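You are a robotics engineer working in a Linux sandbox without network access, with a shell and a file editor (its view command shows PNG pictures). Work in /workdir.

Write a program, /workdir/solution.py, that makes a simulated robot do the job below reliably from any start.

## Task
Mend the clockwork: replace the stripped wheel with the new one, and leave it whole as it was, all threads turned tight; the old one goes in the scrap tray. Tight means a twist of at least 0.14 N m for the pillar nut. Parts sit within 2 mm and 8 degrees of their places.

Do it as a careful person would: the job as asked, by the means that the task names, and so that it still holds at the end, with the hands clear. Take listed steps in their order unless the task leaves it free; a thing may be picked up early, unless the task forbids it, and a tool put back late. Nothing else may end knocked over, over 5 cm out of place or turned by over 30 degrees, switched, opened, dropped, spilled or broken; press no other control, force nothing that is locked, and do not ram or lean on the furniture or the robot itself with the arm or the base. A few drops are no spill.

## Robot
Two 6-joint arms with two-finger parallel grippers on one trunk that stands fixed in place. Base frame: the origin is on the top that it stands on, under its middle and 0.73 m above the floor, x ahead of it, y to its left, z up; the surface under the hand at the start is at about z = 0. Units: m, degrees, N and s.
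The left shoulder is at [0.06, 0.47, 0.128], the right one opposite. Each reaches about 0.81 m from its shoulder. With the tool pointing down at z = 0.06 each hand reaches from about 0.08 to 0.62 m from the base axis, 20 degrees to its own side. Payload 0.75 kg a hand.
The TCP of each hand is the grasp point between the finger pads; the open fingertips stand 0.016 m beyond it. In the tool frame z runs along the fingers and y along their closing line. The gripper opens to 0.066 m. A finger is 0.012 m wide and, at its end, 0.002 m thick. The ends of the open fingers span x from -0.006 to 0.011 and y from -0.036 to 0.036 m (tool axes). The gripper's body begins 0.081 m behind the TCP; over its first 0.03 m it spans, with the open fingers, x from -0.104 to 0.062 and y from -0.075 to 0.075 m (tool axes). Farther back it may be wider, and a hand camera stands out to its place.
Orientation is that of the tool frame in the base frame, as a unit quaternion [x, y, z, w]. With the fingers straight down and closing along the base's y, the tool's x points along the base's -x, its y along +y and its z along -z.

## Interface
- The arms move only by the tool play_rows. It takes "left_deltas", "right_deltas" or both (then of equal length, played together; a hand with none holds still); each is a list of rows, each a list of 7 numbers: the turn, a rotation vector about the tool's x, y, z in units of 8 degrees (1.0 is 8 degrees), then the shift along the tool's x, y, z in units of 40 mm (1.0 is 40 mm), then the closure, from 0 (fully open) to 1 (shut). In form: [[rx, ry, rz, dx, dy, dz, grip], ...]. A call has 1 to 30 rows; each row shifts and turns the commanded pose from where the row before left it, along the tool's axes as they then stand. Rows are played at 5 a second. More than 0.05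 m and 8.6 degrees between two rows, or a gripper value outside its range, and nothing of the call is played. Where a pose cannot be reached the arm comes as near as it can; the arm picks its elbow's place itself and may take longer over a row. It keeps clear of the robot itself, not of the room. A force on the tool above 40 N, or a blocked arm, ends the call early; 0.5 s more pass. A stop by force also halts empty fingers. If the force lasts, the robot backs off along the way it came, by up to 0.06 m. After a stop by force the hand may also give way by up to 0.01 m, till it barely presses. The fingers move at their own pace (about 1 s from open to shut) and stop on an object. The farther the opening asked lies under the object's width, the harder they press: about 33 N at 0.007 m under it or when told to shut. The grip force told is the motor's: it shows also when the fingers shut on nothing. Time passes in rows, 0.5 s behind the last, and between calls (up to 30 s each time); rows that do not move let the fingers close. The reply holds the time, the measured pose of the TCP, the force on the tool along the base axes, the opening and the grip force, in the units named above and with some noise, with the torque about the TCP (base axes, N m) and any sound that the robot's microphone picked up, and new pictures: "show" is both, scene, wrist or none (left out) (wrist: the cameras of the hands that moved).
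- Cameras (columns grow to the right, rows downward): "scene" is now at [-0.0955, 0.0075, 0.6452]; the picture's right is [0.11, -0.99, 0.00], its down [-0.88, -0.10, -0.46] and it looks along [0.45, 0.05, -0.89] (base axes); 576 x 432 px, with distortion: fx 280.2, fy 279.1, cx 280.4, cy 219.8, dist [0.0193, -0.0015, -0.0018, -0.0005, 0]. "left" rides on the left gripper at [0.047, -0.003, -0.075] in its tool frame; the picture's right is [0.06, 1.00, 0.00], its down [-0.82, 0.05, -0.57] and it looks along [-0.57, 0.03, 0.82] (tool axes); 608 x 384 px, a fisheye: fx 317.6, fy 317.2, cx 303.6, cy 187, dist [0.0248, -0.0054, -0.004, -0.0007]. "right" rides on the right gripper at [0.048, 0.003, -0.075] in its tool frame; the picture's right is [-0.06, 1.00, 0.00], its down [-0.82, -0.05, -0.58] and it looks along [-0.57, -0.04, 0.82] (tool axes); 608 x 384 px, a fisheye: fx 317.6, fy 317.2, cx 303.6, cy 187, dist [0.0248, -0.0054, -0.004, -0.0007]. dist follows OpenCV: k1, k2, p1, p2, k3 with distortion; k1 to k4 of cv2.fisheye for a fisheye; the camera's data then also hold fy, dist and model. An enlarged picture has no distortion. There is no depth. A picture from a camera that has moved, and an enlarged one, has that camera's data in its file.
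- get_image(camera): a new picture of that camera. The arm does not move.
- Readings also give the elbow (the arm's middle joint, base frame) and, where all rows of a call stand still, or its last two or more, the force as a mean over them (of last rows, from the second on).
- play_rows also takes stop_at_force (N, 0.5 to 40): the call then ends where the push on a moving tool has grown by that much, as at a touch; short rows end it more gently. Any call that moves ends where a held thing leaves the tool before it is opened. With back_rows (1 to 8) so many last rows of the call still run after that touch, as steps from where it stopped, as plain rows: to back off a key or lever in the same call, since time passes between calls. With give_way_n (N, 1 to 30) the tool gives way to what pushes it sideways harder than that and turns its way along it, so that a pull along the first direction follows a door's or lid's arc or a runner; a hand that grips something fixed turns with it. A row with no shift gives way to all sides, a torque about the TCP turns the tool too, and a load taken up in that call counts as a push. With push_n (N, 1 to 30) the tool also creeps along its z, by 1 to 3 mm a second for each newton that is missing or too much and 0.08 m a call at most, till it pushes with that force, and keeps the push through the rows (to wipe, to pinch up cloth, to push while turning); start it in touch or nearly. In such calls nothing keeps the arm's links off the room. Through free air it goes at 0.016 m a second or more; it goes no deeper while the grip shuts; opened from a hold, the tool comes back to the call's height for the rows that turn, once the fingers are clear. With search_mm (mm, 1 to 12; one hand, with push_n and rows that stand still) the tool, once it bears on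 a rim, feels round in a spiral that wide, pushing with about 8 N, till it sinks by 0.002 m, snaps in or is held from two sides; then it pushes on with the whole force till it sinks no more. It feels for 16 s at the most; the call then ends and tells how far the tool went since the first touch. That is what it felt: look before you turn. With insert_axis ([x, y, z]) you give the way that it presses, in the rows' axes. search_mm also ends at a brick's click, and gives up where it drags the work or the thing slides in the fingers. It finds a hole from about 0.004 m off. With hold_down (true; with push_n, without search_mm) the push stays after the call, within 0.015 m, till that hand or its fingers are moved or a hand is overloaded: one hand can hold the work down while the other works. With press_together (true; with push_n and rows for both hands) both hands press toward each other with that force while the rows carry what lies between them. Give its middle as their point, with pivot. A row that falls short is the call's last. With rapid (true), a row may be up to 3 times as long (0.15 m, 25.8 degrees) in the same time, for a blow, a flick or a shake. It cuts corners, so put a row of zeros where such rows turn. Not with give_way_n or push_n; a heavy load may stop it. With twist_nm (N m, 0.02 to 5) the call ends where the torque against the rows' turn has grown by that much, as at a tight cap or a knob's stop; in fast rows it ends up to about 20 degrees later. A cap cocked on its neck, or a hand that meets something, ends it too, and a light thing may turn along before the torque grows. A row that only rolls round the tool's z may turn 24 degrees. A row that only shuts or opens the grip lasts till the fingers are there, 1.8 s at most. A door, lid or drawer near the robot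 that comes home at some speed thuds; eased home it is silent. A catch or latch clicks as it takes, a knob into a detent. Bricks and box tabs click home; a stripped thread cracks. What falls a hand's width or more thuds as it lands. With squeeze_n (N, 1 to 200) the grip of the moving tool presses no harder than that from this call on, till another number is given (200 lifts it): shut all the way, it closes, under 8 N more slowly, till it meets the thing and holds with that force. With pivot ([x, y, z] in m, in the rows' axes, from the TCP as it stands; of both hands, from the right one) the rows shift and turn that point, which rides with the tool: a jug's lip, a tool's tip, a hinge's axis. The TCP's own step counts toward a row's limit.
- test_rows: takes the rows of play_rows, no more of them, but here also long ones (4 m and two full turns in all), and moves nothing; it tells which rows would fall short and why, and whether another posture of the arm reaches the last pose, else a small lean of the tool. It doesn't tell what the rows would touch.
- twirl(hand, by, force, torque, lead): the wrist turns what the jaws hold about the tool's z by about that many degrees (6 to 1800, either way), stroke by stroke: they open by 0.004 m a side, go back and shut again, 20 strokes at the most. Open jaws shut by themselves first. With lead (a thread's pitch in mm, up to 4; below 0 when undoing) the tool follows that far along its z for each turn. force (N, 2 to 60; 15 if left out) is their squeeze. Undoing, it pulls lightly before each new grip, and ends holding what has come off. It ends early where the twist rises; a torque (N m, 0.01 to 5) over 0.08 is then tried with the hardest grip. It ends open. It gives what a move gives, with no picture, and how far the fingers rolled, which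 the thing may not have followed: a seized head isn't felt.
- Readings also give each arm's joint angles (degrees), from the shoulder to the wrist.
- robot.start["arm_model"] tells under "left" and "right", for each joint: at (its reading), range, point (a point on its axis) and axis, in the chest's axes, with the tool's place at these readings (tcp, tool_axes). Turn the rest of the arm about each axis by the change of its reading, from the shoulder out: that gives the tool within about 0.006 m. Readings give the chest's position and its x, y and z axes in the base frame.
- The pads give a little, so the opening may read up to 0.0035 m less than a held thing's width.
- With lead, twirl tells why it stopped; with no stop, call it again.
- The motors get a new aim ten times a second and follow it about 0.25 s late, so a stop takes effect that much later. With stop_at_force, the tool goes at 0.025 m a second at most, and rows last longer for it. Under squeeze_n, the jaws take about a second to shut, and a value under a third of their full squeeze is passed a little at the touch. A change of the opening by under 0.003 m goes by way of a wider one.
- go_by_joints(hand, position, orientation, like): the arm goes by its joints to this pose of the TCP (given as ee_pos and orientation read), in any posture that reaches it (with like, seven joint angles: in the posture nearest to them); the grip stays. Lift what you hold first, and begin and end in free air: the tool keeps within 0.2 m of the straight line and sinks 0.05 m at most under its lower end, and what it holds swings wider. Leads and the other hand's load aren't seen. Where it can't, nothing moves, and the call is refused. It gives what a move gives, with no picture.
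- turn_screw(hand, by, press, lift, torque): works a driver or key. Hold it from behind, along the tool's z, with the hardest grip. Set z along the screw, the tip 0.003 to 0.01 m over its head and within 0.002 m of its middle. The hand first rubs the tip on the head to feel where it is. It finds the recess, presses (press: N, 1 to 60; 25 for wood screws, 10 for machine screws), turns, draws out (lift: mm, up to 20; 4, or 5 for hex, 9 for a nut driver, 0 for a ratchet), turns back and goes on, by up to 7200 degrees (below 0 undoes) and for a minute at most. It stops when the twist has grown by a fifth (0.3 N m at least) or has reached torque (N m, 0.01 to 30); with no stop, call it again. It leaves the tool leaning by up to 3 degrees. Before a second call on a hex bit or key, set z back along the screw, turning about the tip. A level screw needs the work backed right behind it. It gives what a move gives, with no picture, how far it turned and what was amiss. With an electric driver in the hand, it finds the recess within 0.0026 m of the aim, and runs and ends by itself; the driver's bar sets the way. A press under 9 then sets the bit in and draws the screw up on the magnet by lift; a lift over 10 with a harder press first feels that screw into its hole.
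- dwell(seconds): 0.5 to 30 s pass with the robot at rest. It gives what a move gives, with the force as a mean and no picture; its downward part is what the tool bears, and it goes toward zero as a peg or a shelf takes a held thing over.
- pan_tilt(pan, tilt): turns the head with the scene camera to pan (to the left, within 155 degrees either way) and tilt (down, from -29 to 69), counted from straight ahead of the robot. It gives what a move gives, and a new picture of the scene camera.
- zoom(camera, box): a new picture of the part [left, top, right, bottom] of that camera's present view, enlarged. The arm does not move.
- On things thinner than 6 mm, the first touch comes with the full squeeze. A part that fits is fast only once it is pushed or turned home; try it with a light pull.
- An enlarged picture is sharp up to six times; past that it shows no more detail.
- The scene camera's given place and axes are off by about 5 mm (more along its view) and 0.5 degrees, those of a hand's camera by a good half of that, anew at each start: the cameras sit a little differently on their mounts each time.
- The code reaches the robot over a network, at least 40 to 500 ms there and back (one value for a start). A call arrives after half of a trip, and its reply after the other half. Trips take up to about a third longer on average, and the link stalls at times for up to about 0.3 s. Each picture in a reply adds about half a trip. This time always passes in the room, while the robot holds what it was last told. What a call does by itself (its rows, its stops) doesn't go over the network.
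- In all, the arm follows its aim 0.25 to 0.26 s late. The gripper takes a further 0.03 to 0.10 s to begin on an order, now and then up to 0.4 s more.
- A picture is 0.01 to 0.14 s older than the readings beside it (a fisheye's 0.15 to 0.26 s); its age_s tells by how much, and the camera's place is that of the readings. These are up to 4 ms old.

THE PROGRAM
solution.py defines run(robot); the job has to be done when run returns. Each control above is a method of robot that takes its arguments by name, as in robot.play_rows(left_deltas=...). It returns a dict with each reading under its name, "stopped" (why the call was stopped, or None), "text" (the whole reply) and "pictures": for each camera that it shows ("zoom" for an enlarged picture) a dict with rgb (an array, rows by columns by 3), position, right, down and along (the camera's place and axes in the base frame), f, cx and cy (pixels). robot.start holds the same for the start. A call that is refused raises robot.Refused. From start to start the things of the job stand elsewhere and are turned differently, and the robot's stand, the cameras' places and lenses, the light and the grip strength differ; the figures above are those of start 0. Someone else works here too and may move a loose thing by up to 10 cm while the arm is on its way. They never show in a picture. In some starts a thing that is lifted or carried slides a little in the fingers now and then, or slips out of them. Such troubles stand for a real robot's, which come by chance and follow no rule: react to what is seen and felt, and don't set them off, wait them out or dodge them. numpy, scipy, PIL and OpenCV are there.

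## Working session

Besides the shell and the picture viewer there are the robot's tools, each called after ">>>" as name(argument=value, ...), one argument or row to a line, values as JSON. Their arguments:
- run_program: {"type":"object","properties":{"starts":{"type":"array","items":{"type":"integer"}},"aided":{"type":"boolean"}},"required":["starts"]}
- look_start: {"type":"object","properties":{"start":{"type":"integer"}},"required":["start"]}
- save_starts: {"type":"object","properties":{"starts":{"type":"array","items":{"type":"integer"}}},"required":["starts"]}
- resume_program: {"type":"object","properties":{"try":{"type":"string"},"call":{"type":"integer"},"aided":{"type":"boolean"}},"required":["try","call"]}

Start 0 reads:
time: 0.0
left_ee_pos: [0.2796, 0.0721, 0.2935]
left_orientation: [0.004, 1.0, 0.01, -0.006]
left_ft_force: [-0.5, 0.5, -0.9]
left_wrist_torque: [0.0, 0.0, -0.01]
left_finger_gap: 0.0659
left_grip_force: 0.1
left_joint angles: [61.0, 25.9, 0.0, 40.2, 0.2, 115.2, 60.7]
left_elbow: [0.15, 0.308, 0.372]
right_ee_pos: [0.3144, -0.1619, 0.2833]
right_orientation: [-0.003, 1.0, -0.006, -0.006]
right_ft_force: [-0.1, -0.4, 0.1]
right_wrist_torque: [0.0, 0.0, -0.03]
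right_finger_gap: 0.0659
right_grip_force: 0.1
right_joint angles: [50.4, 10.2, 0.0, 66.3, 0.1, 104.6, 50.0]
right_elbow: [0.131, -0.384, 0.413]
chest position: [0.0, -0.0, 0.128]
chest axes: [[1.0, -0.0002, 0.0], [0.0002, 1.0, 0.0], [0.0, 0.0, 1.0]]
head pan, tilt: [6.5, 62.8]
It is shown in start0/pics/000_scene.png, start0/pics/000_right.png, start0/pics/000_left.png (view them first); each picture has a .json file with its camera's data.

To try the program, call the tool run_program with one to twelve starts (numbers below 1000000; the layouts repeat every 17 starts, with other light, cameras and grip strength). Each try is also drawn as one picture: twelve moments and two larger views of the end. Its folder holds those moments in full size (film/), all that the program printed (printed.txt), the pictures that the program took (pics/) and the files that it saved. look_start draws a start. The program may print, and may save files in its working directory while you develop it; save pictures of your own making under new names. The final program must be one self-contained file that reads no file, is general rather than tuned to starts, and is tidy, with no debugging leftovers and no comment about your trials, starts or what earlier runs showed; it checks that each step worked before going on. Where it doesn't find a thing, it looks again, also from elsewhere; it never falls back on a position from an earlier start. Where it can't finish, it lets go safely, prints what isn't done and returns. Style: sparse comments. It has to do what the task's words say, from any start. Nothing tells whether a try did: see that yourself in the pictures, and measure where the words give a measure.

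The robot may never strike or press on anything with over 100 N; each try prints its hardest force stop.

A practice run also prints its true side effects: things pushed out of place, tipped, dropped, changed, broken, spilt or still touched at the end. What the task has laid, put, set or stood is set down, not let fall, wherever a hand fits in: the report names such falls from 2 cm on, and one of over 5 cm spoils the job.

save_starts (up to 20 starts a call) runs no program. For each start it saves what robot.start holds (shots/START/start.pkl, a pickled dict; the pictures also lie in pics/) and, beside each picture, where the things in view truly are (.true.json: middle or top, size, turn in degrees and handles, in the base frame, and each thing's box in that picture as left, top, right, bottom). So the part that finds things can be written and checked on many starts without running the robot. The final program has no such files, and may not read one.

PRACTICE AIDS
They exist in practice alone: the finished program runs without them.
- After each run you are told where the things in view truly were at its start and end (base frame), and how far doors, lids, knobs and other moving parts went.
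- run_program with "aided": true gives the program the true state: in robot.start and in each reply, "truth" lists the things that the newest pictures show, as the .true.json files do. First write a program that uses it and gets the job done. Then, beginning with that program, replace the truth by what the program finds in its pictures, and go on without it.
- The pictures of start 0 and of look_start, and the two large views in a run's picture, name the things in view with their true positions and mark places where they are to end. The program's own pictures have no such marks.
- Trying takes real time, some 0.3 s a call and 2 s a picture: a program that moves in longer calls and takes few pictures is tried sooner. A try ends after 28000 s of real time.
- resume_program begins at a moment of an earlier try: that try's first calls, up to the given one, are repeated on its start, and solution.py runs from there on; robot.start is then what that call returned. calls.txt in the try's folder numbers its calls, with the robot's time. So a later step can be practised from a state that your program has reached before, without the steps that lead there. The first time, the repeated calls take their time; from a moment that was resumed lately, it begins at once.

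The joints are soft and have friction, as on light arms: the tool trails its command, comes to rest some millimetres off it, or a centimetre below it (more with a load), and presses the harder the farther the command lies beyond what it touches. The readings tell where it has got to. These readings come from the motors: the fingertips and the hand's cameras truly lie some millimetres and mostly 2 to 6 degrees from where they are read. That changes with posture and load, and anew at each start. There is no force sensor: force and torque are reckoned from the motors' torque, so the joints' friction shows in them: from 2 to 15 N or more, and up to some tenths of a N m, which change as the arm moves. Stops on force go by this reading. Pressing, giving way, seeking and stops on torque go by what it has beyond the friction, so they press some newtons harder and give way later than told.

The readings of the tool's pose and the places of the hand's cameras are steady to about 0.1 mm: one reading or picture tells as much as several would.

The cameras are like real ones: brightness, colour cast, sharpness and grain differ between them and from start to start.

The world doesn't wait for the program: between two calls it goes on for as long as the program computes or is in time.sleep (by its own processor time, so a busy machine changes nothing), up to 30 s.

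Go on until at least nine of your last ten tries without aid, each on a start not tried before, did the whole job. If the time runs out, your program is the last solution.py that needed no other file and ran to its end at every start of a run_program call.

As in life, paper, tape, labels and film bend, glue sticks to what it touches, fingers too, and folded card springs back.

```bash
cd /workdir && ls -laR . | head -60 && cat start0/pics/*.json; nproc; free -g; python3 -c "import cv2, scipy, numpy; print(cv2.__version__, scipy.__version__, numpy.__version__)"
```

```text
.:
total 16
drwxr-xr-x  4 agent agent 4096 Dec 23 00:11 .
drwxr-xr-x 22 root  root  4096 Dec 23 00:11 ..
drwxr-xr-x  2 agent agent 4096 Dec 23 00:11 pics
drwxr-xr-x  3 agent agent 4096 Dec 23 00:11 start0

./pics:
total 8
drwxr-xr-x 2 agent agent 4096 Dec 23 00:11 .
drwxr-xr-x 4 agent agent 4096 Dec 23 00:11 ..

./start0:
total 12
drwxr-xr-x 3 agent agent 4096 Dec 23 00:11 .
drwxr-xr-x 4 agent agent 4096 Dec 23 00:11 ..
drwxr-xr-x 2 agent agent 4096 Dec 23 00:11 pics

./start0/pics:
total 884
drwxr-xr-x 2 agent agent   4096 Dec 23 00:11 .
drwxr-xr-x 3 agent agent   4096 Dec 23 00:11 ..
-rw-r--r-- 1 agent agent    275 Jan  1  1970 000_left.json
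-rw-r--r-- 1 agent agent 273070 Jan  1  1970 000_left.png
-rw-r--r-- 1 agent agent    277 Jan  1  1970 000_right.json
-rw-r--r-- 1 agent agent 285900 Jan  1  1970 000_right.png
-rw-r--r-- 1 agent agent    277 Jan  1  1970 000_scene.json
-rw-r--r-- 1 agent agent 320078 Jan  1  1970 000_scene.png
{"position": [0.2324, 0.0679, 0.3695], "right": [-0.0526, 0.9985, 0.0181], "down": [0.8237, 0.0332, 0.5659], "along": [0.5644, 0.0447, -0.8243], "f": 317.6, "cx": 303.6, "cy": 187.0, "fy": 317.2, "dist": [0.0248, -0.0054, -0.004, -0.0007], "model": "fisheye", "age_s": 0.199}{"position": [0.2683, -0.1581, 0.3581], "right": [0.0544, 0.9984, -0.0149], "down": [0.823, -0.0364, 0.5669], "along": [0.5654, -0.0431, -0.8237], "f": 317.6, "cx": 303.6, "cy": 187.0, "fy": 317.2, "dist": [0.0248, -0.0054, -0.004, -0.0007], "model": "fisheye", "age_s": 0.188}{"position": [-0.0955, 0.0075, 0.6452], "right": [0.1136, -0.9935, 0.0], "down": [-0.8837, -0.1011, -0.457], "along": [0.454, 0.0519, -0.8895], "f": 280.2, "cx": 280.4, "cy": 219.8, "fy": 279.1, "dist": [0.0193, -0.0015, -0.0018, -0.0005, 0], "model": "radial", "age_s": 0.034}2
               total        used        free      shared  buff/cache   available
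Mem:               3           0           3           0           0           3
Swap:              0           0           0
4.12.0 1.16.1 2.3.5
```

View /workdir/start0/pics/000_scene.png

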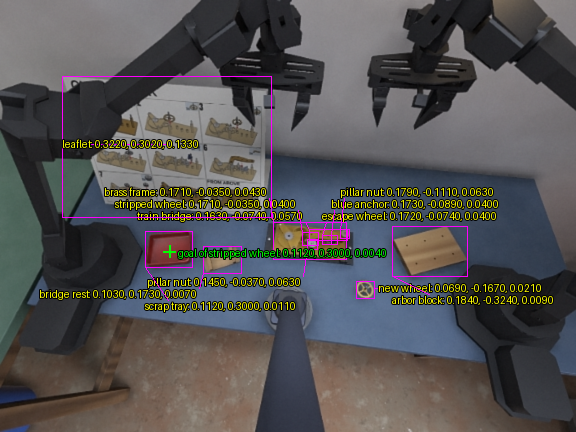

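View /workdir/start0/pics/000_right.png

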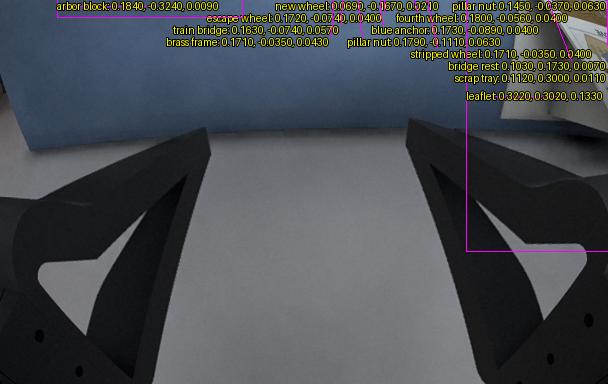

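View /workdir/start0/pics/000_left.png

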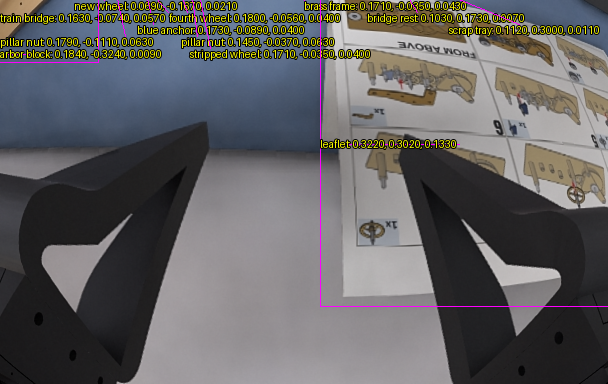

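>>> save_starts(
  starts=[0,1,2,3,4,5,6,7,8,9,10,11,12,13,14,15,16],
)

```text
shots/0: start.pkl, pics/000_scene.true.json, pics/000_right.true.json, pics/000_left.true.json
shots/1: start.pkl, pics/000_scene.true.json, pics/000_right.true.json, pics/000_left.true.json
shots/2: start.pkl, pics/000_scene.true.json, pics/000_right.true.json, pics/000_left.true.json
shots/3: start.pkl, pics/000_scene.true.json, pics/000_right.true.json, pics/000_left.true.json
shots/4: start.pkl, pics/000_scene.true.json, pics/000_right.true.json, pics/000_left.true.json
shots/5: start.pkl, pics/000_scene.true.json, pics/000_right.true.json, pics/000_left.true.json
shots/6: start.pkl, pics/000_scene.true.json, pics/000_right.true.json, pics/000_left.true.json
shots/7: start.pkl, pics/000_scene.true.json, pics/000_right.true.json, pics/000_left.true.json
shots/8: start.pkl, pics/000_scene.true.json, pics/000_right.true.json, pics/000_left.true.json
shots/9: start.pkl, pics/000_scene.true.json, pics/000_right.true.json, pics/000_left.true.json
shots/10: start.pkl, pics/000_scene.true.json, pics/000_right.true.json, pics/000_left.true.json
shots/11: start.pkl, pics/000_scene.true.json, pics/000_right.true.json, pics/000_left.true.json
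shots/12: start.pkl, pics/000_scene.true.json, pics/000_right.true.json, pics/000_left.true.json
shots/13: start.pkl, pics/000_scene.true.json, pics/000_right.true.json, pics/000_left.true.json
shots/14: start.pkl, pics/000_scene.true.json, pics/000_right.true.json, pics/000_left.true.json
shots/15: start.pkl, pics/000_scene.true.json, pics/000_right.true.json, pics/000_left.true.json
shots/16: start.pkl, pics/000_scene.true.json, pics/000_right.true.json, pics/000_left.true.json
```

```bash
cd /workdir && ls shots/0/pics; cat shots/0/pics/000_scene.true.json; echo; python3 -c "
import pickle
d=pickle.load(open('shots/0/start.pkl','rb'))
for k,v in d.items():
    if k=='pictures':
        for c,p in v.items(): print(c,{a:(b.shape if hasattr(b,'shape') and a=='rgb' else b) for a,b in p.items()})
    else: print(k,':',v)
"
```

```text
000_left.json
000_left.png
000_left.true.json
000_right.json
000_right.png
000_right.true.json
000_scene.json
000_scene.png
000_scene.true.json
{"time_s": 0.0, "things": [{"name": "new wheel", "centre": [0.069, -0.167, 0.021], "size": [0.037, 0.037, 0.041], "yaw": 124.0, "tilt": 0, "foot_top_z": [0.0, 0.041], "box": [356, 281, 374, 298]}, {"name": "fourth wheel", "centre": [0.18, -0.056, 0.04], "size": [0.031, 0.031, 0.041], "yaw": -90.0, "tilt": 0, "foot_top_z": [0.019, 0.06]}, {"name": "escape wheel", "centre": [0.172, -0.074, 0.04], "size": [0.024, 0.024, 0.041], "yaw": -90.0, "tilt": 0, "foot_top_z": [0.019, 0.06], "box": [322, 235, 331, 244]}, {"name": "blue anchor", "centre": [0.173, -0.089, 0.04], "size": [0.017, 0.028, 0.041], "yaw": -90.0, "tilt": 1, "foot_top_z": [0.019, 0.061], "box": [331, 235, 337, 244]}, {"name": "train bridge", "centre": [0.163, -0.074, 0.057], "size": [0.09, 0.05, 0.003], "yaw": -90.0, "tilt": 0, "foot_top_z":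 [0.055, 0.058], "box": [309, 229, 347, 240]}, {"name": "pillar nut", "centre": [0.145, -0.037, 0.063], "size": [0.02, 0.02, 0.009], "yaw": -90.0, "tilt": 0, "foot_top_z": [0.058, 0.067], "box": [307, 239, 317, 249]}, {"name": "pillar nut", "centre": [0.179, -0.111, 0.063], "size": [0.02, 0.02, 0.009], "yaw": -90.0, "tilt": 0, "foot_top_z": [0.058, 0.067], "box": [340, 229, 349, 238]}, {"name": "stripped wheel", "centre": [0.171, -0.035, 0.04], "size": [0.037, 0.037, 0.041], "yaw": -90.0, "tilt": 0, "foot_top_z": [0.019, 0.061], "box": [302, 232, 318, 245]}, {"name": "scrap tray", "top": [0.112, 0.3, 0.004], "size": [0.092, 0.072], "yaw": -78.0}, {"name": "brass frame", "centre": [0.171, -0.035, 0.043], "size": [0.174, 0.076, 0.053], "yaw": -90.0, "tilt": 0, "foot_top_z": [0.016, 0.069], "box": [273, 222, 346, 259]}, {"name": "leaflet", "centre": [0.322, 0.302, 0.133], "size": [0.42, 0.193, 0.265], "yaw": -88.0, "tilt": 0, "foot_top_z": [0.0, 0.265], "box": [62, 76, 271, 217]}, {"name": "arbor block", "centre": [0.184, -0.324, 0.009], "size": [0.144, 0.092, 0.018], "yaw": -68.0, "tilt": 0, "foot_top_z": [0.0, 0.018], "box": [392, 226, 467, 276]}, {"name": "bridge rest", "centre": [0.103, 0.173, 0.007], "size": [0.084, 0.04, 0.014], "yaw": -64.0, "tilt": 0, "foot_top_z": [0.0, 0.014], "box": [203, 246, 241, 273]}, {"name": "scrap tray", "centre": [0.112, 0.3, 0.011], "size": [0.1, 0.08, 0.022], "yaw": -78.0, "tilt": 0, "foot_top_z": [0.0, 0.022], "box": [145, 231, 192, 267]}]}
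stopped : None
text : time: 0.0
left_ee_pos: [0.2796, 0.0721, 0.2935]
left_orientation: [0.004, 1.0, 0.01, -0.006]
left_ft_force: [-0.5, 0.5, -0.9]
left_wrist_torque: [0.0, 0.0, -0.01]
left_finger_gap: 0.0659
left_grip_force: 0.1
left_joint angles: [61.0, 25.9, 0.0, 40.2, 0.2, 115.2, 60.7]
left_elbow: [0.15, 0.308, 0.372]
right_ee_pos: [0.3144, -0.1619, 0.2833]
right_orientation: [-0.003, 1.0, -0.006, -0.006]
right_ft_force: [-0.1, -0.4, 0.1]
right_wrist_torque: [0.0, 0.0, -0.03]
right_finger_gap: 0.0659
right_grip_force: 0.1
right_joint angles: [50.4, 10.2, 0.0, 66.3, 0.1, 104.6, 50.0]
right_elbow: [0.131, -0.384, 0.413]
chest position: [0.0, -0.0, 0.128]
chest axes: [[1.0, -0.0002, 0.0], [0.0002, 1.0, 0.0], [0.0, 0.0, 1.0]]
head pan, tilt: [6.5, 62.8]
time : 0.0
left_ee_pos : [0.2796, 0.0721, 0.2935]
left_orientation : [0.004, 1.0, 0.01, -0.006]
left_ft_force : [-0.5, 0.5, -0.9]
left_wrist_torque : [0.0, 0.0, -0.01]
left_finger_gap : 0.0659
left_grip_force : 0.1
left_joint angles : [61.0, 25.9, 0.0, 40.2, 0.2, 115.2, 60.7]
left_elbow : [0.15, 0.308, 0.372]
right_ee_pos : [0.3144, -0.1619, 0.2833]
right_orientation : [-0.003, 1.0, -0.006, -0.006]
right_ft_force : [-0.1, -0.4, 0.1]
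right_wrist_torque : [0.0, 0.0, -0.03]
right_finger_gap : 0.0659
right_grip_force : 0.1
right_joint angles : [50.4, 10.2, 0.0, 66.3, 0.1, 104.6, 50.0]
right_elbow : [0.131, -0.384, 0.413]
chest position : [0.0, -0.0, 0.128]
chest axes : [[1.0, -0.0002, 0.0], [0.0002, 1.0, 0.0], [0.0, 0.0, 1.0]]
head pan, tilt : [6.5, 62.8]
scene {'position': array([-0.0955,  0.0075,  0.6452]), 'right': array([ 0.1136, -0.9935,  0.    ]), 'down': array([-0.8837, -0.1011, -0.457 ]), 'along': array([ 0.454 ,  0.0519, -0.8895]), 'f': 280.2, 'cx': 280.4, 'cy': 219.8, 'fy': 279.1, 'dist': array([ 0.0193, -0.0015, -0.0018, -0.0005,  0.    ]), 'model': 'radial', 'age_s': 0.034, 'rgb': (432, 576, 3)}
right {'position': array([ 0.2683, -0.1581,  0.3581]), 'right': array([ 0.0544,  0.9984, -0.0149]), 'down': array([ 0.823 , -0.0364,  0.5669]), 'along': array([ 0.5654, -0.0431, -0.8237]), 'f': 317.6, 'cx': 303.6, 'cy': 187.0, 'fy': 317.2, 'dist': array([ 0.0248, -0.0054, -0.004 , -0.0007]), 'model': 'fisheye', 'age_s': 0.188, 'rgb': (384, 608, 3)}
left {'position': array([0.2324, 0.0679, 0.3695]), 'right': array([-0.0526,  0.9985,  0.0181]), 'down': array([0.8237, 0.0332, 0.5659]), 'along': array([ 0.5644,  0.0447, -0.8243]), 'f': 317.6, 'cx': 303.6, 'cy': 187.0, 'fy': 317.2, 'dist': array([ 0.0248, -0.0054, -0.004 , -0.0007]), 'model': 'fisheye', 'age_s': 0.199, 'rgb': (384, 608, 3)}
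arm_model : {'left': {'at': [61.02, 25.94, 0.0, 40.2, 0.16, 115.19, 60.69], 'range': [[-175.0, 175.0], [-104.0, 70.0], [0.0, 0.0], [2.0, 178.0], [-175.0, 175.0], [-105.0, 126.0], [-175.0, 175.0]], 'point': [[0.06, 0.47, -0.048], [0.06, 0.47, 0.0], [0.06, 0.47, 0.0], [0.1495, 0.3083, 0.2438], [0.2381, 0.1483, 0.3247], [0.2824, 0.0683, 0.3651], [0.281, 0.0703, 0.2604]], 'axis': [[0.0, 0.0, -1.0], [0.8748, 0.4844, 0.0], [0.0, 0.0, 0.0], [0.8748, 0.4844, 0.0], [-0.443, 0.8001, -0.4045], [0.8754, 0.4834, -0.0026], [0.0135, -0.0191, 0.9997]], 'slides': [False, False, False, False, False, False, False], 'tcp': [0.2798, 0.0721, 0.1654], 'tool_axes': [[-0.9999, 0.0061, 0.0128], [0.0064, 0.9998, 0.019], [-0.0127, 0.0191, -0.9997]]}, 'right': {'at': [50.43, 10.17, 0.0, 66.28, 0.07, 104.57, 50.03], 'range': [[-175.0, 175.0], [-104.0, 70.0], [0.0, 0.0], [2.0, 178.0], [-175.0, 175.0], [-105.0, 126.0], [-175.0, 175.0]], 'point': [[0.06, -0.47, -0.048], [0.06, -0.47, 0.0], [0.06, -0.47, 0.0], [0.1311, -0.384, 0.2848], [0.255, -0.2341, 0.3317], [0.3169, -0.1592, 0.3551], [0.3156, -0.1605, 0.2504]], 'axis': [[0.0, 0.0, 1.0], [-0.7708, 0.6371, 0.0], [0.0, 0.0, 0.0], [-0.7708, 0.6371, 0.0], [0.6193, 0.7494, 0.2343], [-0.771, 0.6369, 0.0011], [-0.0122, -0.013, -0.9998]], 'slides': [False, False, False, False, False, False, False], 'tcp': [0.3145, -0.1618, 0.1554], 'tool_axes': [[-0.9999, -0.0064, 0.0115], [-0.0065, 0.9999, -0.0129], [-0.0114, -0.013, -0.9999]]}}
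```

View /workdir/shots/0/pics/000_scene.png

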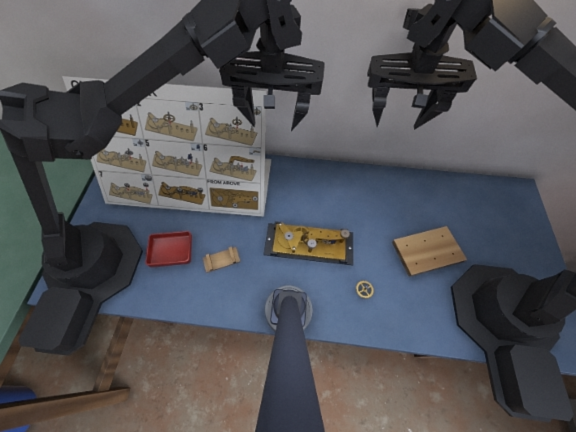

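```bash
cd /workdir && python3 -c "
import json,pickle
for s in range(17):
    d=json.load(open(f'shots/{s}/pics/000_scene.true.json'))
    st=pickle.load(open(f'shots/{s}/start.pkl','rb'))
    print('==',s, st['left_ee_pos'], st['right_ee_pos'], st['head pan, tilt'], st['pictures']['scene']['position'], st['chest position'], st['arm_model']['left']['point'][0], st['arm_model']['right']['point'][0], st['pictures']['scene']['f'])
    for t in d['things']:
        print('   ',t['name'],t.get('centre',t.get('top')),t['size'],t['yaw'],t.get('tilt'))
"
python3 -c "
from PIL import Image
W=Image.new('RGB',(576*4,432*5))
for s in range(17):
    W.paste(Image.open(f'/workdir/shots/{s}/pics/000_scene.png'),((s%4)*576,(s//4)*432))
W.save('/workdir/pics/all.png')
"
cat > solution.py <<'E'
def run(robot):
    r=robot.zoom(camera="scene", box=[255,205,365,285])
    print({k:(v if k!='pictures' else None) for k,v in r.items()})
    p=r['pictures']['zoom']; print({a:(b.shape if a=='rgb' else b) for a,b in p.items()})
    robot.zoom(camera="scene", box=[280,215,360,275])
    robot.zoom(camera="scene", box=[60,70,280,220])
    robot.zoom(camera="scene", box=[140,90,280,160])
    robot.zoom(camera="scene", box=[90,135,200,215])
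    robot.zoom(camera="scene", box=[170,135,280,215])
    robot.zoom(camera="scene", box=[140,215,250,290])
    robot.zoom(camera="scene", box=[345,215,475,310])
E
```

```text
== 0 [0.2796, 0.0721, 0.2935] [0.3144, -0.1619, 0.2833] [6.5, 62.8] [-0.0955  0.0075  0.6452] [0.0, -0.0, 0.128] [0.06, 0.47, -0.048] [0.06, -0.47, -0.048] 280.2
    new wheel [0.069, -0.167, 0.021] [0.037, 0.037, 0.041] 124.0 0
    fourth wheel [0.18, -0.056, 0.04] [0.031, 0.031, 0.041] -90.0 0
    escape wheel [0.172, -0.074, 0.04] [0.024, 0.024, 0.041] -90.0 0
    blue anchor [0.173, -0.089, 0.04] [0.017, 0.028, 0.041] -90.0 1
    train bridge [0.163, -0.074, 0.057] [0.09, 0.05, 0.003] -90.0 0
    pillar nut [0.145, -0.037, 0.063] [0.02, 0.02, 0.009] -90.0 0
    pillar nut [0.179, -0.111, 0.063] [0.02, 0.02, 0.009] -90.0 0
    stripped wheel [0.171, -0.035, 0.04] [0.037, 0.037, 0.041] -90.0 0
    scrap tray [0.112, 0.3, 0.004] [0.092, 0.072] -78.0 None
    brass frame [0.171, -0.035, 0.043] [0.174, 0.076, 0.053] -90.0 0
    leaflet [0.322, 0.302, 0.133] [0.42, 0.193, 0.265] -88.0 0
    arbor block [0.184, -0.324, 0.009] [0.144, 0.092, 0.018] -68.0 0
    bridge rest [0.103, 0.173, 0.007] [0.084, 0.04, 0.014] -64.0 0
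    scrap tray [0.112, 0.3, 0.011] [0.1, 0.08, 0.022] -78.0 0
== 1 [0.299, 0.4696, 0.2468] [0.3115, -0.3867, 0.2523] [-5.2, 68.8] [-0.103  -0.0052  0.6389] [-0.0001, -0.0001, 0.1281] [0.06, 0.47, -0.048] [0.06, -0.47, -0.048] 226.0
    new wheel [0.042, -0.095, 0.021] [0.037, 0.037, 0.041] 63.0 0
    fourth wheel [0.18, -0.106, 0.04] [0.031, 0.031, 0.041] -90.0 0
    escape wheel [0.172, -0.124, 0.04] [0.024, 0.024, 0.041] -90.0 0
    blue anchor [0.173, -0.139, 0.04] [0.017, 0.028, 0.041] -90.0 1
    train bridge [0.163, -0.124, 0.057] [0.09, 0.05, 0.003] -90.0 0
    pillar nut [0.145, -0.087, 0.063] [0.02, 0.02, 0.009] -90.0 0
    pillar nut [0.179, -0.161, 0.063] [0.02, 0.02, 0.009] -90.0 0
    stripped wheel [0.171, -0.085, 0.04] [0.037, 0.037, 0.041] -90.0 0
    scrap tray [0.041, 0.212, 0.004] [0.092, 0.072] -81.0 None
    arbor block [0.189, -0.35, 0.009] [0.144, 0.092, 0.018] -56.0 0
    leaflet [0.336, 0.204, 0.133] [0.42, 0.193, 0.265] -90.0 0
    brass frame [0.171, -0.085, 0.043] [0.174, 0.076, 0.053] -90.0 0
    scrap tray [0.041, 0.212, 0.011] [0.1, 0.08, 0.022] -81.0 0
== 2 [0.2845, 0.0401, 0.2245] [0.3277, -0.2604, 0.2916] [21.1, 68.8] [-0.1067  0.0206  0.6389] [-0.0001, 0.0, 0.1279] [0.06, 0.47, -0.048] [0.06, -0.47, -0.048] 288.4
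    new wheel [0.075, -0.086, 0.021] [0.037, 0.037, 0.041] -53.0 0
    fourth wheel [0.18, -0.056, 0.04] [0.031, 0.031, 0.041] -90.0 0
    escape wheel [0.172, -0.074, 0.04] [0.024, 0.024, 0.041] -90.0 0
    blue anchor [0.173, -0.089, 0.04] [0.017, 0.028, 0.041] -90.0 1
    train bridge [0.163, -0.074, 0.057] [0.09, 0.05, 0.003] -90.0 0
    pillar nut [0.145, -0.037, 0.063] [0.02, 0.02, 0.009] -90.0 0
    pillar nut [0.179, -0.111, 0.063] [0.02, 0.02, 0.009] -90.0 0
    stripped wheel [0.171, -0.035, 0.04] [0.037, 0.037, 0.041] -90.0 0
    scrap tray [0.036, 0.138, 0.004] [0.092, 0.072] -92.0 None
    brass frame [0.171, -0.035, 0.043] [0.174, 0.076, 0.053] -90.0 0
    leaflet [0.308, 0.308, 0.133] [0.42, 0.193, 0.265] -91.0 0
    bridge rest [0.152, 0.232, 0.007] [0.084, 0.04, 0.014] -120.0 0
    scrap tray [0.036, 0.138, 0.011] [0.1, 0.08, 0.022] -92.0 0
    arbor block [0.116, -0.305, 0.009] [0.144, 0.092, 0.018] -124.0 0
== 3 [0.3167, 0.158, 0.2821] [0.3264, -0.1354, 0.2255] [28.0, 66.6] [-0.107   0.0282  0.641 ] [-0.0002, 0.0001, 0.1281] [0.06, 0.47, -0.048] [0.06, -0.47, -0.048] 255.6
    new wheel [0.285, -0.125, 0.021] [0.037, 0.037, 0.041] 58.0 0
    fourth wheel [0.18, -0.006, 0.04] [0.031, 0.031, 0.041] -90.0 0
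    escape wheel [0.172, -0.024, 0.04] [0.024, 0.024, 0.041] -90.0 0
    blue anchor [0.173, -0.039, 0.04] [0.017, 0.028, 0.041] -90.0 1
    train bridge [0.163, -0.024, 0.057] [0.09, 0.05, 0.003] -90.0 0
    pillar nut [0.145, 0.013, 0.063] [0.02, 0.02, 0.009] -90.0 0
    pillar nut [0.179, -0.061, 0.063] [0.02, 0.02, 0.009] -90.0 0
    stripped wheel [0.171, 0.015, 0.04] [0.037, 0.037, 0.041] -90.0 0
    scrap tray [0.036, 0.227, 0.004] [0.092, 0.072] -126.0 None
    arbor block [0.147, -0.212, 0.009] [0.144, 0.092, 0.018] -106.0 0
    brass frame [0.171, 0.015, 0.043] [0.174, 0.076, 0.053] -90.0 0
    leaflet [0.338, 0.396, 0.133] [0.42, 0.193, 0.265] -91.0 0
    bridge rest [0.178, 0.19, 0.007] [0.084, 0.04, 0.014] -57.0 0
    scrap tray [0.036, 0.227, 0.011] [0.1, 0.08, 0.022] -126.0 0
== 4 [0.2832, 0.0571, 0.2657] [0.3157, -0.2736, 0.2268] [21.8, 61.9] [-0.0945  0.0263  0.638 ] [-0.0, 0.0, 0.1279] [0.06, 0.47, -0.048] [0.06, -0.47, -0.048] 256.0
    new wheel [0.28, -0.068, 0.021] [0.037, 0.037, 0.041] 32.0 0
    fourth wheel [0.18, -0.106, 0.04] [0.031, 0.031, 0.041] -90.0 0
    escape wheel [0.172, -0.124, 0.04] [0.024, 0.024, 0.041] -90.0 0
    blue anchor [0.173, -0.139, 0.04] [0.017, 0.028, 0.041] -90.0 1
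    train bridge [0.163, -0.124, 0.057] [0.09, 0.05, 0.003] -90.0 0
    pillar nut [0.145, -0.087, 0.063] [0.02, 0.02, 0.009] -90.0 0
    pillar nut [0.179, -0.161, 0.063] [0.02, 0.02, 0.009] -90.0 0
    stripped wheel [0.171, -0.085, 0.04] [0.037, 0.037, 0.041] -90.0 0
    scrap tray [0.133, 0.241, 0.004] [0.092, 0.072] -87.0 None
    arbor block [0.146, -0.303, 0.009] [0.144, 0.092, 0.018] -117.0 0
    leaflet [0.346, 0.264, 0.133] [0.42, 0.193, 0.265] -91.0 0
    bridge rest [0.157, 0.074, 0.007] [0.084, 0.04, 0.014] -71.0 0
    brass frame [0.171, -0.085, 0.043] [0.174, 0.076, 0.053] -90.0 0
    scrap tray [0.133, 0.241, 0.011] [0.1, 0.08, 0.022] -87.0 0
== 5 [0.2866, 0.0288, 0.2246] [0.2909, -0.2014, 0.299] [18.1, 68.8] [-0.1056  0.0177  0.6388] [0.0, -0.0001, 0.128] [0.06, 0.47, -0.048] [0.06, -0.47, -0.048] 220.2
    new wheel [0.052, -0.176, 0.021] [0.037, 0.037, 0.041] 77.0 0
    fourth wheel [0.18, -0.056, 0.04] [0.031, 0.031, 0.041] -90.0 0
    escape wheel [0.172, -0.074, 0.04] [0.024, 0.024, 0.041] -90.0 0
    blue anchor [0.173, -0.089, 0.04] [0.017, 0.028, 0.041] -90.0 1
    train bridge [0.163, -0.074, 0.057] [0.09, 0.05, 0.003] -90.0 0
    pillar nut [0.145, -0.037, 0.063] [0.02, 0.02, 0.009] -90.0 0
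    pillar nut [0.179, -0.111, 0.063] [0.02, 0.02, 0.009] -90.0 0
    stripped wheel [0.171, -0.035, 0.04] [0.037, 0.037, 0.041] -90.0 0
    scrap tray [0.05, 0.258, 0.004] [0.092, 0.072] -54.0 None
    brass frame [0.171, -0.035, 0.043] [0.174, 0.076, 0.053] -90.0 0
    bridge rest [0.078, 0.099, 0.007] [0.084, 0.04, 0.014] -72.0 0
    arbor block [0.179, -0.313, 0.009] [0.144, 0.092, 0.018] -114.0 0
    leaflet [0.311, 0.332, 0.133] [0.42, 0.193, 0.265] -89.0 0
    scrap tray [0.05, 0.258, 0.011] [0.1, 0.08, 0.022] -54.0 0
== 6 [0.2548, 0.1368, 0.2992] [0.2277, -0.6415, 0.2929] [18.9, 68.8] [-0.1059  0.0185  0.6389] [-0.0, -0.0001, 0.128] [0.06, 0.47, -0.048] [0.06, -0.47, -0.048] 246.2
    new wheel [0.33, -0.028, 0.021] [0.037, 0.037, 0.041] -138.0 0
    fourth wheel [0.13, -0.006, 0.04] [0.031, 0.031, 0.041] -90.0 0
    escape wheel [0.122, -0.024, 0.04] [0.024, 0.024, 0.041] -90.0 0
    blue anchor [0.123, -0.039, 0.04] [0.017, 0.028, 0.041] -90.0 1
    train bridge [0.113, -0.024, 0.057] [0.09, 0.05, 0.003] -90.0 0
    pillar nut [0.095, 0.013, 0.063] [0.02, 0.02, 0.009] -90.0 0
    pillar nut [0.129, -0.061, 0.063] [0.02, 0.02, 0.009] -90.0 0
    stripped wheel [0.121, 0.015, 0.04] [0.037, 0.037, 0.041] -90.0 0
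    scrap tray [0.008, 0.265, 0.004] [0.092, 0.072] -71.0 None
    leaflet [0.275, 0.342, 0.133] [0.42, 0.193, 0.265] -93.0 0
    brass frame [0.121, 0.015, 0.043] [0.174, 0.076, 0.053] -90.0 0
    bridge rest [0.029, 0.133, 0.007] [0.084, 0.04, 0.014] -106.0 0
    scrap tray [0.008, 0.265, 0.011] [0.1, 0.08, 0.022] -71.0 0
== 7 [0.3104, 0.2814, 0.3089] [0.2869, -0.0108, 0.2236] [15.9, 61.7] [-0.0962  0.0182  0.6464] [0.0, 0.0, 0.128] [0.06, 0.47, -0.048] [0.06, -0.47, -0.048] 224.2
    new wheel [0.167, -0.152, 0.021] [0.037, 0.037, 0.041] -49.0 0
    fourth wheel [0.18, 0.044, 0.04] [0.031, 0.031, 0.041] -90.0 0
    escape wheel [0.172, 0.026, 0.04] [0.024, 0.024, 0.041] -90.0 0
    blue anchor [0.173, 0.011, 0.04] [0.017, 0.028, 0.041] -90.0 1
    train bridge [0.163, 0.026, 0.057] [0.09, 0.05, 0.003] -90.0 0
    pillar nut [0.145, 0.063, 0.063] [0.02, 0.02, 0.009] -90.0 0
    pillar nut [0.179, -0.011, 0.063] [0.02, 0.02, 0.009] -90.0 0
    stripped wheel [0.171, 0.065, 0.04] [0.037, 0.037, 0.041] -90.0 0
    scrap tray [0.076, 0.292, 0.004] [0.092, 0.072] -98.0 None
    leaflet [0.335, 0.347, 0.133] [0.42, 0.193, 0.265] -88.0 0
    brass frame [0.171, 0.065, 0.043] [0.174, 0.076, 0.053] -90.0 0
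    bridge rest [0.055, 0.163, 0.007] [0.084, 0.04, 0.014] -121.0 0
    arbor block [0.031, -0.171, 0.009] [0.144, 0.092, 0.018] -85.0 0
    scrap tray [0.076, 0.292, 0.011] [0.1, 0.08, 0.022] -98.0 0
== 8 [0.3022, 0.1846, 0.2811] [0.3289, -0.1289, 0.2257] [25.8, 68.8] [-0.1084  0.0248  0.6389] [0.0001, -0.0, 0.128] [0.06, 0.47, -0.048] [0.06, -0.47, -0.048] 287.5
    new wheel [0.074, -0.099, 0.021] [0.037, 0.037, 0.041] 154.0 0
    fourth wheel [0.18, -0.006, 0.04] [0.031, 0.031, 0.041] -90.0 0
    escape wheel [0.172, -0.024, 0.04] [0.024, 0.024, 0.041] -90.0 0
    blue anchor [0.173, -0.039, 0.04] [0.017, 0.028, 0.041] -90.0 1
    train bridge [0.163, -0.024, 0.057] [0.09, 0.05, 0.003] -90.0 0
    pillar nut [0.145, 0.013, 0.063] [0.02, 0.02, 0.009] -90.0 0
    pillar nut [0.179, -0.061, 0.063] [0.02, 0.02, 0.009] -90.0 0
    stripped wheel [0.171, 0.015, 0.04] [0.037, 0.037, 0.041] -90.0 0
    scrap tray [0.088, 0.235, 0.004] [0.092, 0.072] -97.0 None
    arbor block [0.185, -0.204, 0.009] [0.144, 0.092, 0.018] -105.0 0
    leaflet [0.323, 0.368, 0.133] [0.42, 0.193, 0.265] -95.0 0
    brass frame [0.171, 0.015, 0.043] [0.174, 0.076, 0.053] -90.0 0
    bridge rest [0.171, 0.23, 0.007] [0.084, 0.04, 0.014] -90.0 0
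    scrap tray [0.088, 0.235, 0.011] [0.1, 0.08, 0.022] -97.0 0
== 9 [0.2742, 0.0921, 0.3235] [0.2991, -0.1888, 0.2267] [0.0, 70.7] [-0.1055  0.      0.6369] [-0.0001, 0.0002, 0.128] [0.06, 0.47, -0.048] [0.06, -0.47, -0.048] 214.9
    new wheel [0.009, -0.192, 0.021] [0.037, 0.037, 0.041] -163.0 0
    fourth wheel [0.18, -0.056, 0.04] [0.031, 0.031, 0.041] -90.0 0
    escape wheel [0.172, -0.074, 0.04] [0.024, 0.024, 0.041] -90.0 0
    blue anchor [0.173, -0.089, 0.04] [0.017, 0.028, 0.041] -90.0 1
    train bridge [0.163, -0.074, 0.057] [0.09, 0.05, 0.003] -90.0 0
    pillar nut [0.145, -0.037, 0.063] [0.02, 0.02, 0.009] -90.0 0
    pillar nut [0.179, -0.111, 0.063] [0.02, 0.02, 0.009] -90.0 0
    stripped wheel [0.171, -0.035, 0.04] [0.037, 0.037, 0.041] -90.0 0
    scrap tray [0.13, 0.324, 0.004] [0.092, 0.072] -100.0 None
    arbor block [0.258, -0.307, 0.009] [0.144, 0.092, 0.018] -102.0 0
    brass frame [0.171, -0.035, 0.043] [0.174, 0.076, 0.053] -90.0 0
    leaflet [0.336, 0.347, 0.133] [0.42, 0.193, 0.265] -87.0 0
    bridge rest [0.071, 0.118, 0.007] [0.084, 0.04, 0.014] -61.0 0
    scrap tray [0.13, 0.324, 0.011] [0.1, 0.08, 0.022] -100.0 0
== 10 [0.2758, 0.0893, 0.2892] [0.2611, -0.1253, 0.2264] [8.1, 65.8] [-0.0994  0.0086  0.642 ] [0.0001, -0.0, 0.1279] [0.06, 0.47, -0.048] [0.06, -0.47, -0.048] 273.7
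    new wheel [0.275, -0.15, 0.021] [0.037, 0.037, 0.041] -88.0 0
    fourth wheel [0.13, -0.006, 0.04] [0.031, 0.031, 0.041] -90.0 0
    escape wheel [0.122, -0.024, 0.04] [0.024, 0.024, 0.041] -90.0 0
    blue anchor [0.123, -0.039, 0.04] [0.017, 0.028, 0.041] -90.0 1
    train bridge [0.113, -0.024, 0.057] [0.09, 0.05, 0.003] -90.0 0
    pillar nut [0.095, 0.013, 0.063] [0.02, 0.02, 0.009] -90.0 0
    pillar nut [0.129, -0.061, 0.063] [0.02, 0.02, 0.009] -90.0 0
    stripped wheel [0.121, 0.015, 0.04] [0.037, 0.037, 0.041] -90.0 0
    scrap tray [0.011, 0.215, 0.004] [0.092, 0.072] -65.0 None
    leaflet [0.294, 0.234, 0.133] [0.42, 0.193, 0.265] -88.0 0
    brass frame [0.121, 0.015, 0.043] [0.174, 0.076, 0.053] -90.0 0
    bridge rest [0.126, 0.199, 0.007] [0.084, 0.04, 0.014] -109.0 0
    arbor block [-0.034, -0.247, 0.009] [0.144, 0.092, 0.018] -88.0 0
    scrap tray [0.011, 0.215, 0.011] [0.1, 0.08, 0.022] -65.0 0
== 11 [0.3002, 0.1885, 0.3181] [0.2844, -0.0367, 0.224] [1.8, 68.8] [-0.1028  0.0019  0.6389] [0.0001, 0.0001, 0.1278] [0.06, 0.47, -0.048] [0.06, -0.47, -0.048] 264.5
    new wheel [0.077, -0.252, 0.017] [0.037, 0.037, 0.041] 92.0 38
    fourth wheel [0.18, 0.044, 0.04] [0.031, 0.031, 0.041] -90.0 0
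    escape wheel [0.172, 0.026, 0.04] [0.024, 0.024, 0.041] -90.0 0
    blue anchor [0.173, 0.011, 0.04] [0.017, 0.028, 0.041] -90.0 1
    train bridge [0.163, 0.026, 0.057] [0.09, 0.05, 0.003] -90.0 0
    pillar nut [0.145, 0.063, 0.063] [0.02, 0.02, 0.009] -90.0 0
    pillar nut [0.179, -0.011, 0.063] [0.02, 0.02, 0.009] -90.0 0
    stripped wheel [0.171, 0.065, 0.04] [0.037, 0.037, 0.041] -90.0 0
    scrap tray [0.035, 0.285, 0.004] [0.092, 0.072] -119.0 None
    brass frame [0.171, 0.065, 0.043] [0.174, 0.076, 0.053] -90.0 0
    leaflet [0.321, 0.396, 0.133] [0.42, 0.193, 0.265] -90.0 0
    arbor block [0.11, -0.183, 0.009] [0.144, 0.092, 0.018] -53.0 0
    bridge rest [0.166, 0.288, 0.007] [0.084, 0.04, 0.014] -66.0 0
    scrap tray [0.035, 0.285, 0.011] [0.1, 0.08, 0.022] -119.0 0
== 12 [0.2968, 0.2954, 0.2965] [0.3003, -0.4703, 0.3243] [35.7, 64.3] [-0.1088  0.0368  0.6435] [0.0, 0.0, 0.128] [0.06, 0.47, -0.048] [0.06, -0.47, -0.048] 287.3
    new wheel [0.084, -0.022, 0.021] [0.037, 0.037, 0.041] -6.0 0
    fourth wheel [0.18, 0.044, 0.04] [0.031, 0.031, 0.041] -90.0 0
    escape wheel [0.172, 0.026, 0.04] [0.024, 0.024, 0.041] -90.0 0
    blue anchor [0.173, 0.011, 0.04] [0.017, 0.028, 0.041] -90.0 1
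    train bridge [0.163, 0.026, 0.057] [0.09, 0.05, 0.003] -90.0 0
    pillar nut [0.145, 0.063, 0.063] [0.02, 0.02, 0.009] -90.0 0
    pillar nut [0.179, -0.011, 0.063] [0.02, 0.02, 0.009] -90.0 0
    stripped wheel [0.171, 0.065, 0.04] [0.037, 0.037, 0.041] -90.0 0
    scrap tray [0.062, 0.27, 0.004] [0.092, 0.072] -63.0 None
    leaflet [0.327, 0.407, 0.133] [0.42, 0.193, 0.265] -87.0 0
    bridge rest [0.173, 0.25, 0.007] [0.084, 0.04, 0.014] -95.0 0
    brass frame [0.171, 0.065, 0.043] [0.174, 0.076, 0.053] -90.0 0
    scrap tray [0.062, 0.27, 0.011] [0.1, 0.08, 0.022] -63.0 0
== 13 [0.2797, 0.3522, 0.2693] [0.2869, -0.009, 0.2235] [26.7, 58.4] [-0.0972  0.0316  0.6505] [0.0003, -0.0002, 0.1282] [0.06, 0.47, -0.048] [0.06, -0.47, -0.048] 279.0
    new wheel [0.298, 0.026, 0.021] [0.037, 0.037, 0.041] 114.0 0
    fourth wheel [0.18, 0.044, 0.04] [0.031, 0.031, 0.041] -90.0 0
    escape wheel [0.172, 0.026, 0.04] [0.024, 0.024, 0.041] -90.0 0
    blue anchor [0.173, 0.011, 0.04] [0.017, 0.028, 0.041] -90.0 1
    train bridge [0.163, 0.026, 0.057] [0.09, 0.05, 0.003] -90.0 0
    pillar nut [0.145, 0.063, 0.063] [0.02, 0.02, 0.009] -90.0 0
    pillar nut [0.179, -0.011, 0.063] [0.02, 0.02, 0.009] -90.0 0
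    stripped wheel [0.171, 0.065, 0.04] [0.037, 0.037, 0.041] -90.0 0
    scrap tray [0.027, 0.287, 0.004] [0.092, 0.072] -73.0 None
    leaflet [0.331, 0.359, 0.133] [0.42, 0.193, 0.265] -88.0 0
    brass frame [0.171, 0.065, 0.043] [0.174, 0.076, 0.053] -90.0 0
    arbor block [0.103, -0.16, 0.009] [0.144, 0.092, 0.018] -77.0 0
    bridge rest [0.073, 0.164, 0.007] [0.084, 0.04, 0.014] -60.0 0
    scrap tray [0.027, 0.287, 0.011] [0.1, 0.08, 0.022] -73.0 0
== 14 [0.2991, 0.469, 0.2539] [0.2867, -0.3051, 0.2601] [7.1, 68.8] [-0.1024  0.0072  0.6366] [-0.0002, -0.0001, 0.1279] [0.06, 0.47, -0.048] [0.06, -0.47, -0.048] 252.3
    new wheel [0.038, -0.196, 0.021] [0.037, 0.037, 0.041] 18.0 0
    fourth wheel [0.18, -0.106, 0.04] [0.031, 0.031, 0.041] -90.0 0
    escape wheel [0.172, -0.124, 0.04] [0.024, 0.024, 0.041] -90.0 0
    blue anchor [0.173, -0.139, 0.04] [0.017, 0.028, 0.041] -90.0 1
    train bridge [0.163, -0.124, 0.057] [0.09, 0.05, 0.003] -90.0 0
    pillar nut [0.145, -0.087, 0.063] [0.02, 0.02, 0.009] -90.0 0
    pillar nut [0.179, -0.161, 0.063] [0.02, 0.02, 0.009] -90.0 0
    stripped wheel [0.171, -0.085, 0.04] [0.037, 0.037, 0.041] -90.0 0
    scrap tray [0.034, 0.123, 0.004] [0.092, 0.072] -115.0 None
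    arbor block [0.176, -0.35, 0.009] [0.144, 0.092, 0.018] -102.0 0
    leaflet [0.331, 0.202, 0.133] [0.42, 0.193, 0.265] -88.0 0
    brass frame [0.171, -0.085, 0.043] [0.174, 0.076, 0.053] -90.0 0
    bridge rest [0.18, 0.166, 0.007] [0.084, 0.04, 0.014] -80.0 0
== 15 [0.2273, 0.6412, 0.2778] [0.2494, -0.2518, 0.2822] [14.1, 65.2] [-0.1     0.0151  0.6425] [-0.0, 0.0002, 0.128] [0.06, 0.47, -0.048] [0.06, -0.47, -0.048] 275.8
    new wheel [0.142, -0.199, 0.021] [0.037, 0.037, 0.041] 118.0 0
    fourth wheel [0.13, -0.056, 0.04] [0.031, 0.031, 0.041] -90.0 0
    escape wheel [0.122, -0.074, 0.04] [0.024, 0.024, 0.041] -90.0 0
    blue anchor [0.123, -0.089, 0.04] [0.017, 0.028, 0.041] -90.0 1
    train bridge [0.113, -0.074, 0.057] [0.09, 0.05, 0.003] -90.0 0
    pillar nut [0.095, -0.037, 0.063] [0.02, 0.02, 0.009] -90.0 0
    pillar nut [0.129, -0.111, 0.063] [0.02, 0.02, 0.009] -90.0 0
    stripped wheel [0.121, -0.035, 0.04] [0.037, 0.037, 0.041] -90.0 0
    scrap tray [0.005, 0.204, 0.004] [0.092, 0.072] -89.0 None
    arbor block [0.012, -0.198, 0.009] [0.144, 0.092, 0.018] -95.0 0
    brass frame [0.121, -0.035, 0.043] [0.174, 0.076, 0.053] -90.0 0
    leaflet [0.283, 0.312, 0.133] [0.42, 0.193, 0.265] -92.0 0
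== 16 [0.2841, 0.0419, 0.247] [0.295, -0.1939, 0.2266] [16.5, 68.8] [-0.1051  0.0162  0.6389] [-0.0001, 0.0, 0.1281] [0.06, 0.47, -0.048] [0.06, -0.47, -0.048] 262.7
    new wheel [0.035, -0.094, 0.021] [0.037, 0.037, 0.041] -121.0 0
    fourth wheel [0.18, -0.056, 0.04] [0.031, 0.031, 0.041] -90.0 0
    escape wheel [0.172, -0.074, 0.04] [0.024, 0.024, 0.041] -90.0 0
    blue anchor [0.173, -0.089, 0.04] [0.017, 0.028, 0.041] -90.0 1
    train bridge [0.163, -0.074, 0.057] [0.09, 0.05, 0.003] -90.0 0
    pillar nut [0.145, -0.037, 0.063] [0.02, 0.02, 0.009] -90.0 0
    pillar nut [0.179, -0.111, 0.063] [0.02, 0.02, 0.009] -90.0 0
    stripped wheel [0.171, -0.035, 0.04] [0.037, 0.037, 0.041] -90.0 0
    scrap tray [0.074, 0.172, 0.004] [0.092, 0.072] -57.0 None
    arbor block [0.244, -0.315, 0.009] [0.144, 0.092, 0.018] -127.0 0
    brass frame [0.171, -0.035, 0.043] [0.174, 0.076, 0.053] -90.0 0
    bridge rest [0.185, 0.212, 0.007] [0.084, 0.04, 0.014] -107.0 0
    leaflet [0.351, 0.305, 0.133] [0.42, 0.193, 0.265] -90.0 0
    scrap tray [0.074, 0.172, 0.011] [0.1, 0.08, 0.022] -57.0 0
```

>>> run_program(
  starts=[0],
  aided=true,
)

```text
start 0: the program ran to its end; ended at 2 s after 8 calls; force stops 0; side effects: none; picture: runs/002_start0/film.png
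truly, at the start (base frame, m): new wheel middle [0.069, -0.167, 0.021], turned 124.0 degrees; fourth wheel middle [0.18, -0.056, 0.04], turned -90.0 degrees; escape wheel middle [0.172, -0.074, 0.04], turned -90.0 degrees; blue anchor middle [0.173, -0.089, 0.04], turned -90.0 degrees; train bridge middle [0.163, -0.074, 0.057], turned -90.0 degrees; pillar nut middle [0.145, -0.037, 0.063], turned -90.0 degrees; pillar nut middle [0.179, -0.111, 0.063], turned -90.0 degrees; stripped wheel middle [0.171, -0.035, 0.04], turned -90.0 degrees; scrap tray top [0.112, 0.3, 0.004], turned -78.0 degrees; brass frame middle [0.171, -0.035, 0.043], turned -90.0 degrees; leaflet middle [0.322, 0.302, 0.133], turned -88.0 degrees; arbor block middle [0.184, -0.324, 0.009], turned -68.0 degrees; bridge rest middle [0.103, 0.173, 0.007], turned -64.0 degrees; scrap tray middle [0.112, 0.3, 0.011], turned -78.0 degrees
truly, at the end (base frame, m): new wheel middle [0.069, -0.167, 0.021], turned 124.0 degrees; fourth wheel middle [0.18, -0.056, 0.04], turned -90.0 degrees; escape wheel middle [0.172, -0.074, 0.04], turned -90.0 degrees; blue anchor middle [0.173, -0.089, 0.04], turned -90.0 degrees; train bridge middle [0.163, -0.074, 0.057], turned -90.0 degrees; pillar nut middle [0.145, -0.037, 0.063], turned -90.0 degrees; pillar nut middle [0.179, -0.111, 0.063], turned -90.0 degrees; stripped wheel middle [0.171, -0.035, 0.04], turned -90.0 degrees; scrap tray top [0.112, 0.3, 0.004], turned -78.0 degrees; brass frame middle [0.171, -0.035, 0.043], turned -90.0 degrees; leaflet middle [0.322, 0.302, 0.133], turned -88.0 degrees; arbor block middle [0.184, -0.324, 0.009], turned -68.0 degrees; bridge rest middle [0.103, 0.173, 0.007], turned -64.0 degrees; scrap tray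 middle [0.112, 0.3, 0.011], turned -78.0 degrees
{'stopped': None, 'text': '5.24 times; it has an f, cx and cy of its own', '5.24 times; it has an f, cx and cy of its own': '', 'truth': [{'name': 'new wheel', 'centre': [0.069, -0.167, 0.021], 'size': [0.037, 0.037, 0.041], 'yaw': 124.0, 'tilt': 0, 'foot_top_z': [0.0, 0.041]}, {'name': 'fourth wheel', 'centre': [0.18, -0.056, 0.04], 'size': [0.031, 0.031, 0.041], 'yaw': -90.0, 'tilt': 0, 'foot_top_z': [0.019, 0.06]}, {'name': 'escape wheel', 'centre': [0.172, -0.074, 0.04], 'size': [0.024, 0.024, 0.041], 'yaw': -90.0, 'tilt': 0, 'foot_top_z': [0.019, 0.06]}, {'name': 'blue anchor', 'centre': [0.173, -0.089, 0.04], 'size': [0.017, 0.028, 0.041], 'yaw': -90.0, 'tilt': 1, 'foot_top_z': [0.019, 0.061]}, {'name': 'train bridge', 'centre': [0.163, -0.074, 0.057], 'size': [0.09, 0.05, 0.003], 'yaw': -90.0, 'tilt': 0, 'foot_top_z': [0.055, 0.058]}, {'name': 'pillar nut', 'centre': [0.145, -0.037, 0.063], 'size': [0.02, 0.02, 0.009], 'yaw': -90.0, 'tilt': 0, 'foot_top_z': [0.058, 0.067]}, {'name': 'pillar nut', 'centre': [0.179, -0.111, 0.063], 'size': [0.02, 0.02, 0.009], 'yaw': -90.0, 'tilt': 0, 'foot_top_z': [0.058, 0.067]}, {'name': 'stripped wheel', 'centre': [0.171, -0.035, 0.04], 'size': [0.037, 0.037, 0.041], 'yaw': -90.0, 'tilt': 0, 'foot_top_z': [0.019, 0.061]}, {'name': 'scrap tray', 'top': [0.112, 0.3, 0.004], 'size': [0.092, 0.072], 'yaw': -78.0}, {'name': 'brass frame', 'centre': [0.171, -0.035, 0.043], 'size': [0.174, 0.076, 0.053], 'yaw': -90.0, 'tilt': 0, 'foot_top_z': [0.016, 0.069]}, {'name': 'leaflet', 'centre': [0.322, 0.302, 0.133], 'size': [0.42, 0.193, 0.265], 'yaw': -88.0, 'tilt': 0, 'foot_top_z': [0.0, 0.265]}, {'name': 'arbor block', 'centre': [0.184, -0.324, 0.009], 'size': [0.144, 0.092, 0.018], 'yaw':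 -68.0, 'tilt': 0, 'foot_top_z': [0.0, 0.018]}, {'name': 'bridge rest', 'centre': [0.103, 0.173, 0.007], 'size': [0.084, 0.04, 0.014], 'yaw': -64.0, 'tilt': 0, 'foot_top_z': [0.0, 0.014]}, {'name': 'scrap tray', 'centre': [0.112, 0.3, 0.011], 'size': [0.1, 0.08, 0.022], 'yaw': -78.0, 'tilt': 0, 'foot_top_z': [0.0, 0.022]}], 'pictures': None}
{'position': array([-0.0955,  0.0074,  0.6452]), 'right': array([ 0.1138, -0.9935,  0.    ]), 'down': array([-0.8837, -0.1012, -0.457 ]), 'along': array([ 0.454 ,  0.052 , -0.8895]), 'f': 1468.3, 'cx': 133.1, 'cy': 84.8, 'age_s': 0.034, 'rgb': (435, 576, 3)}
```

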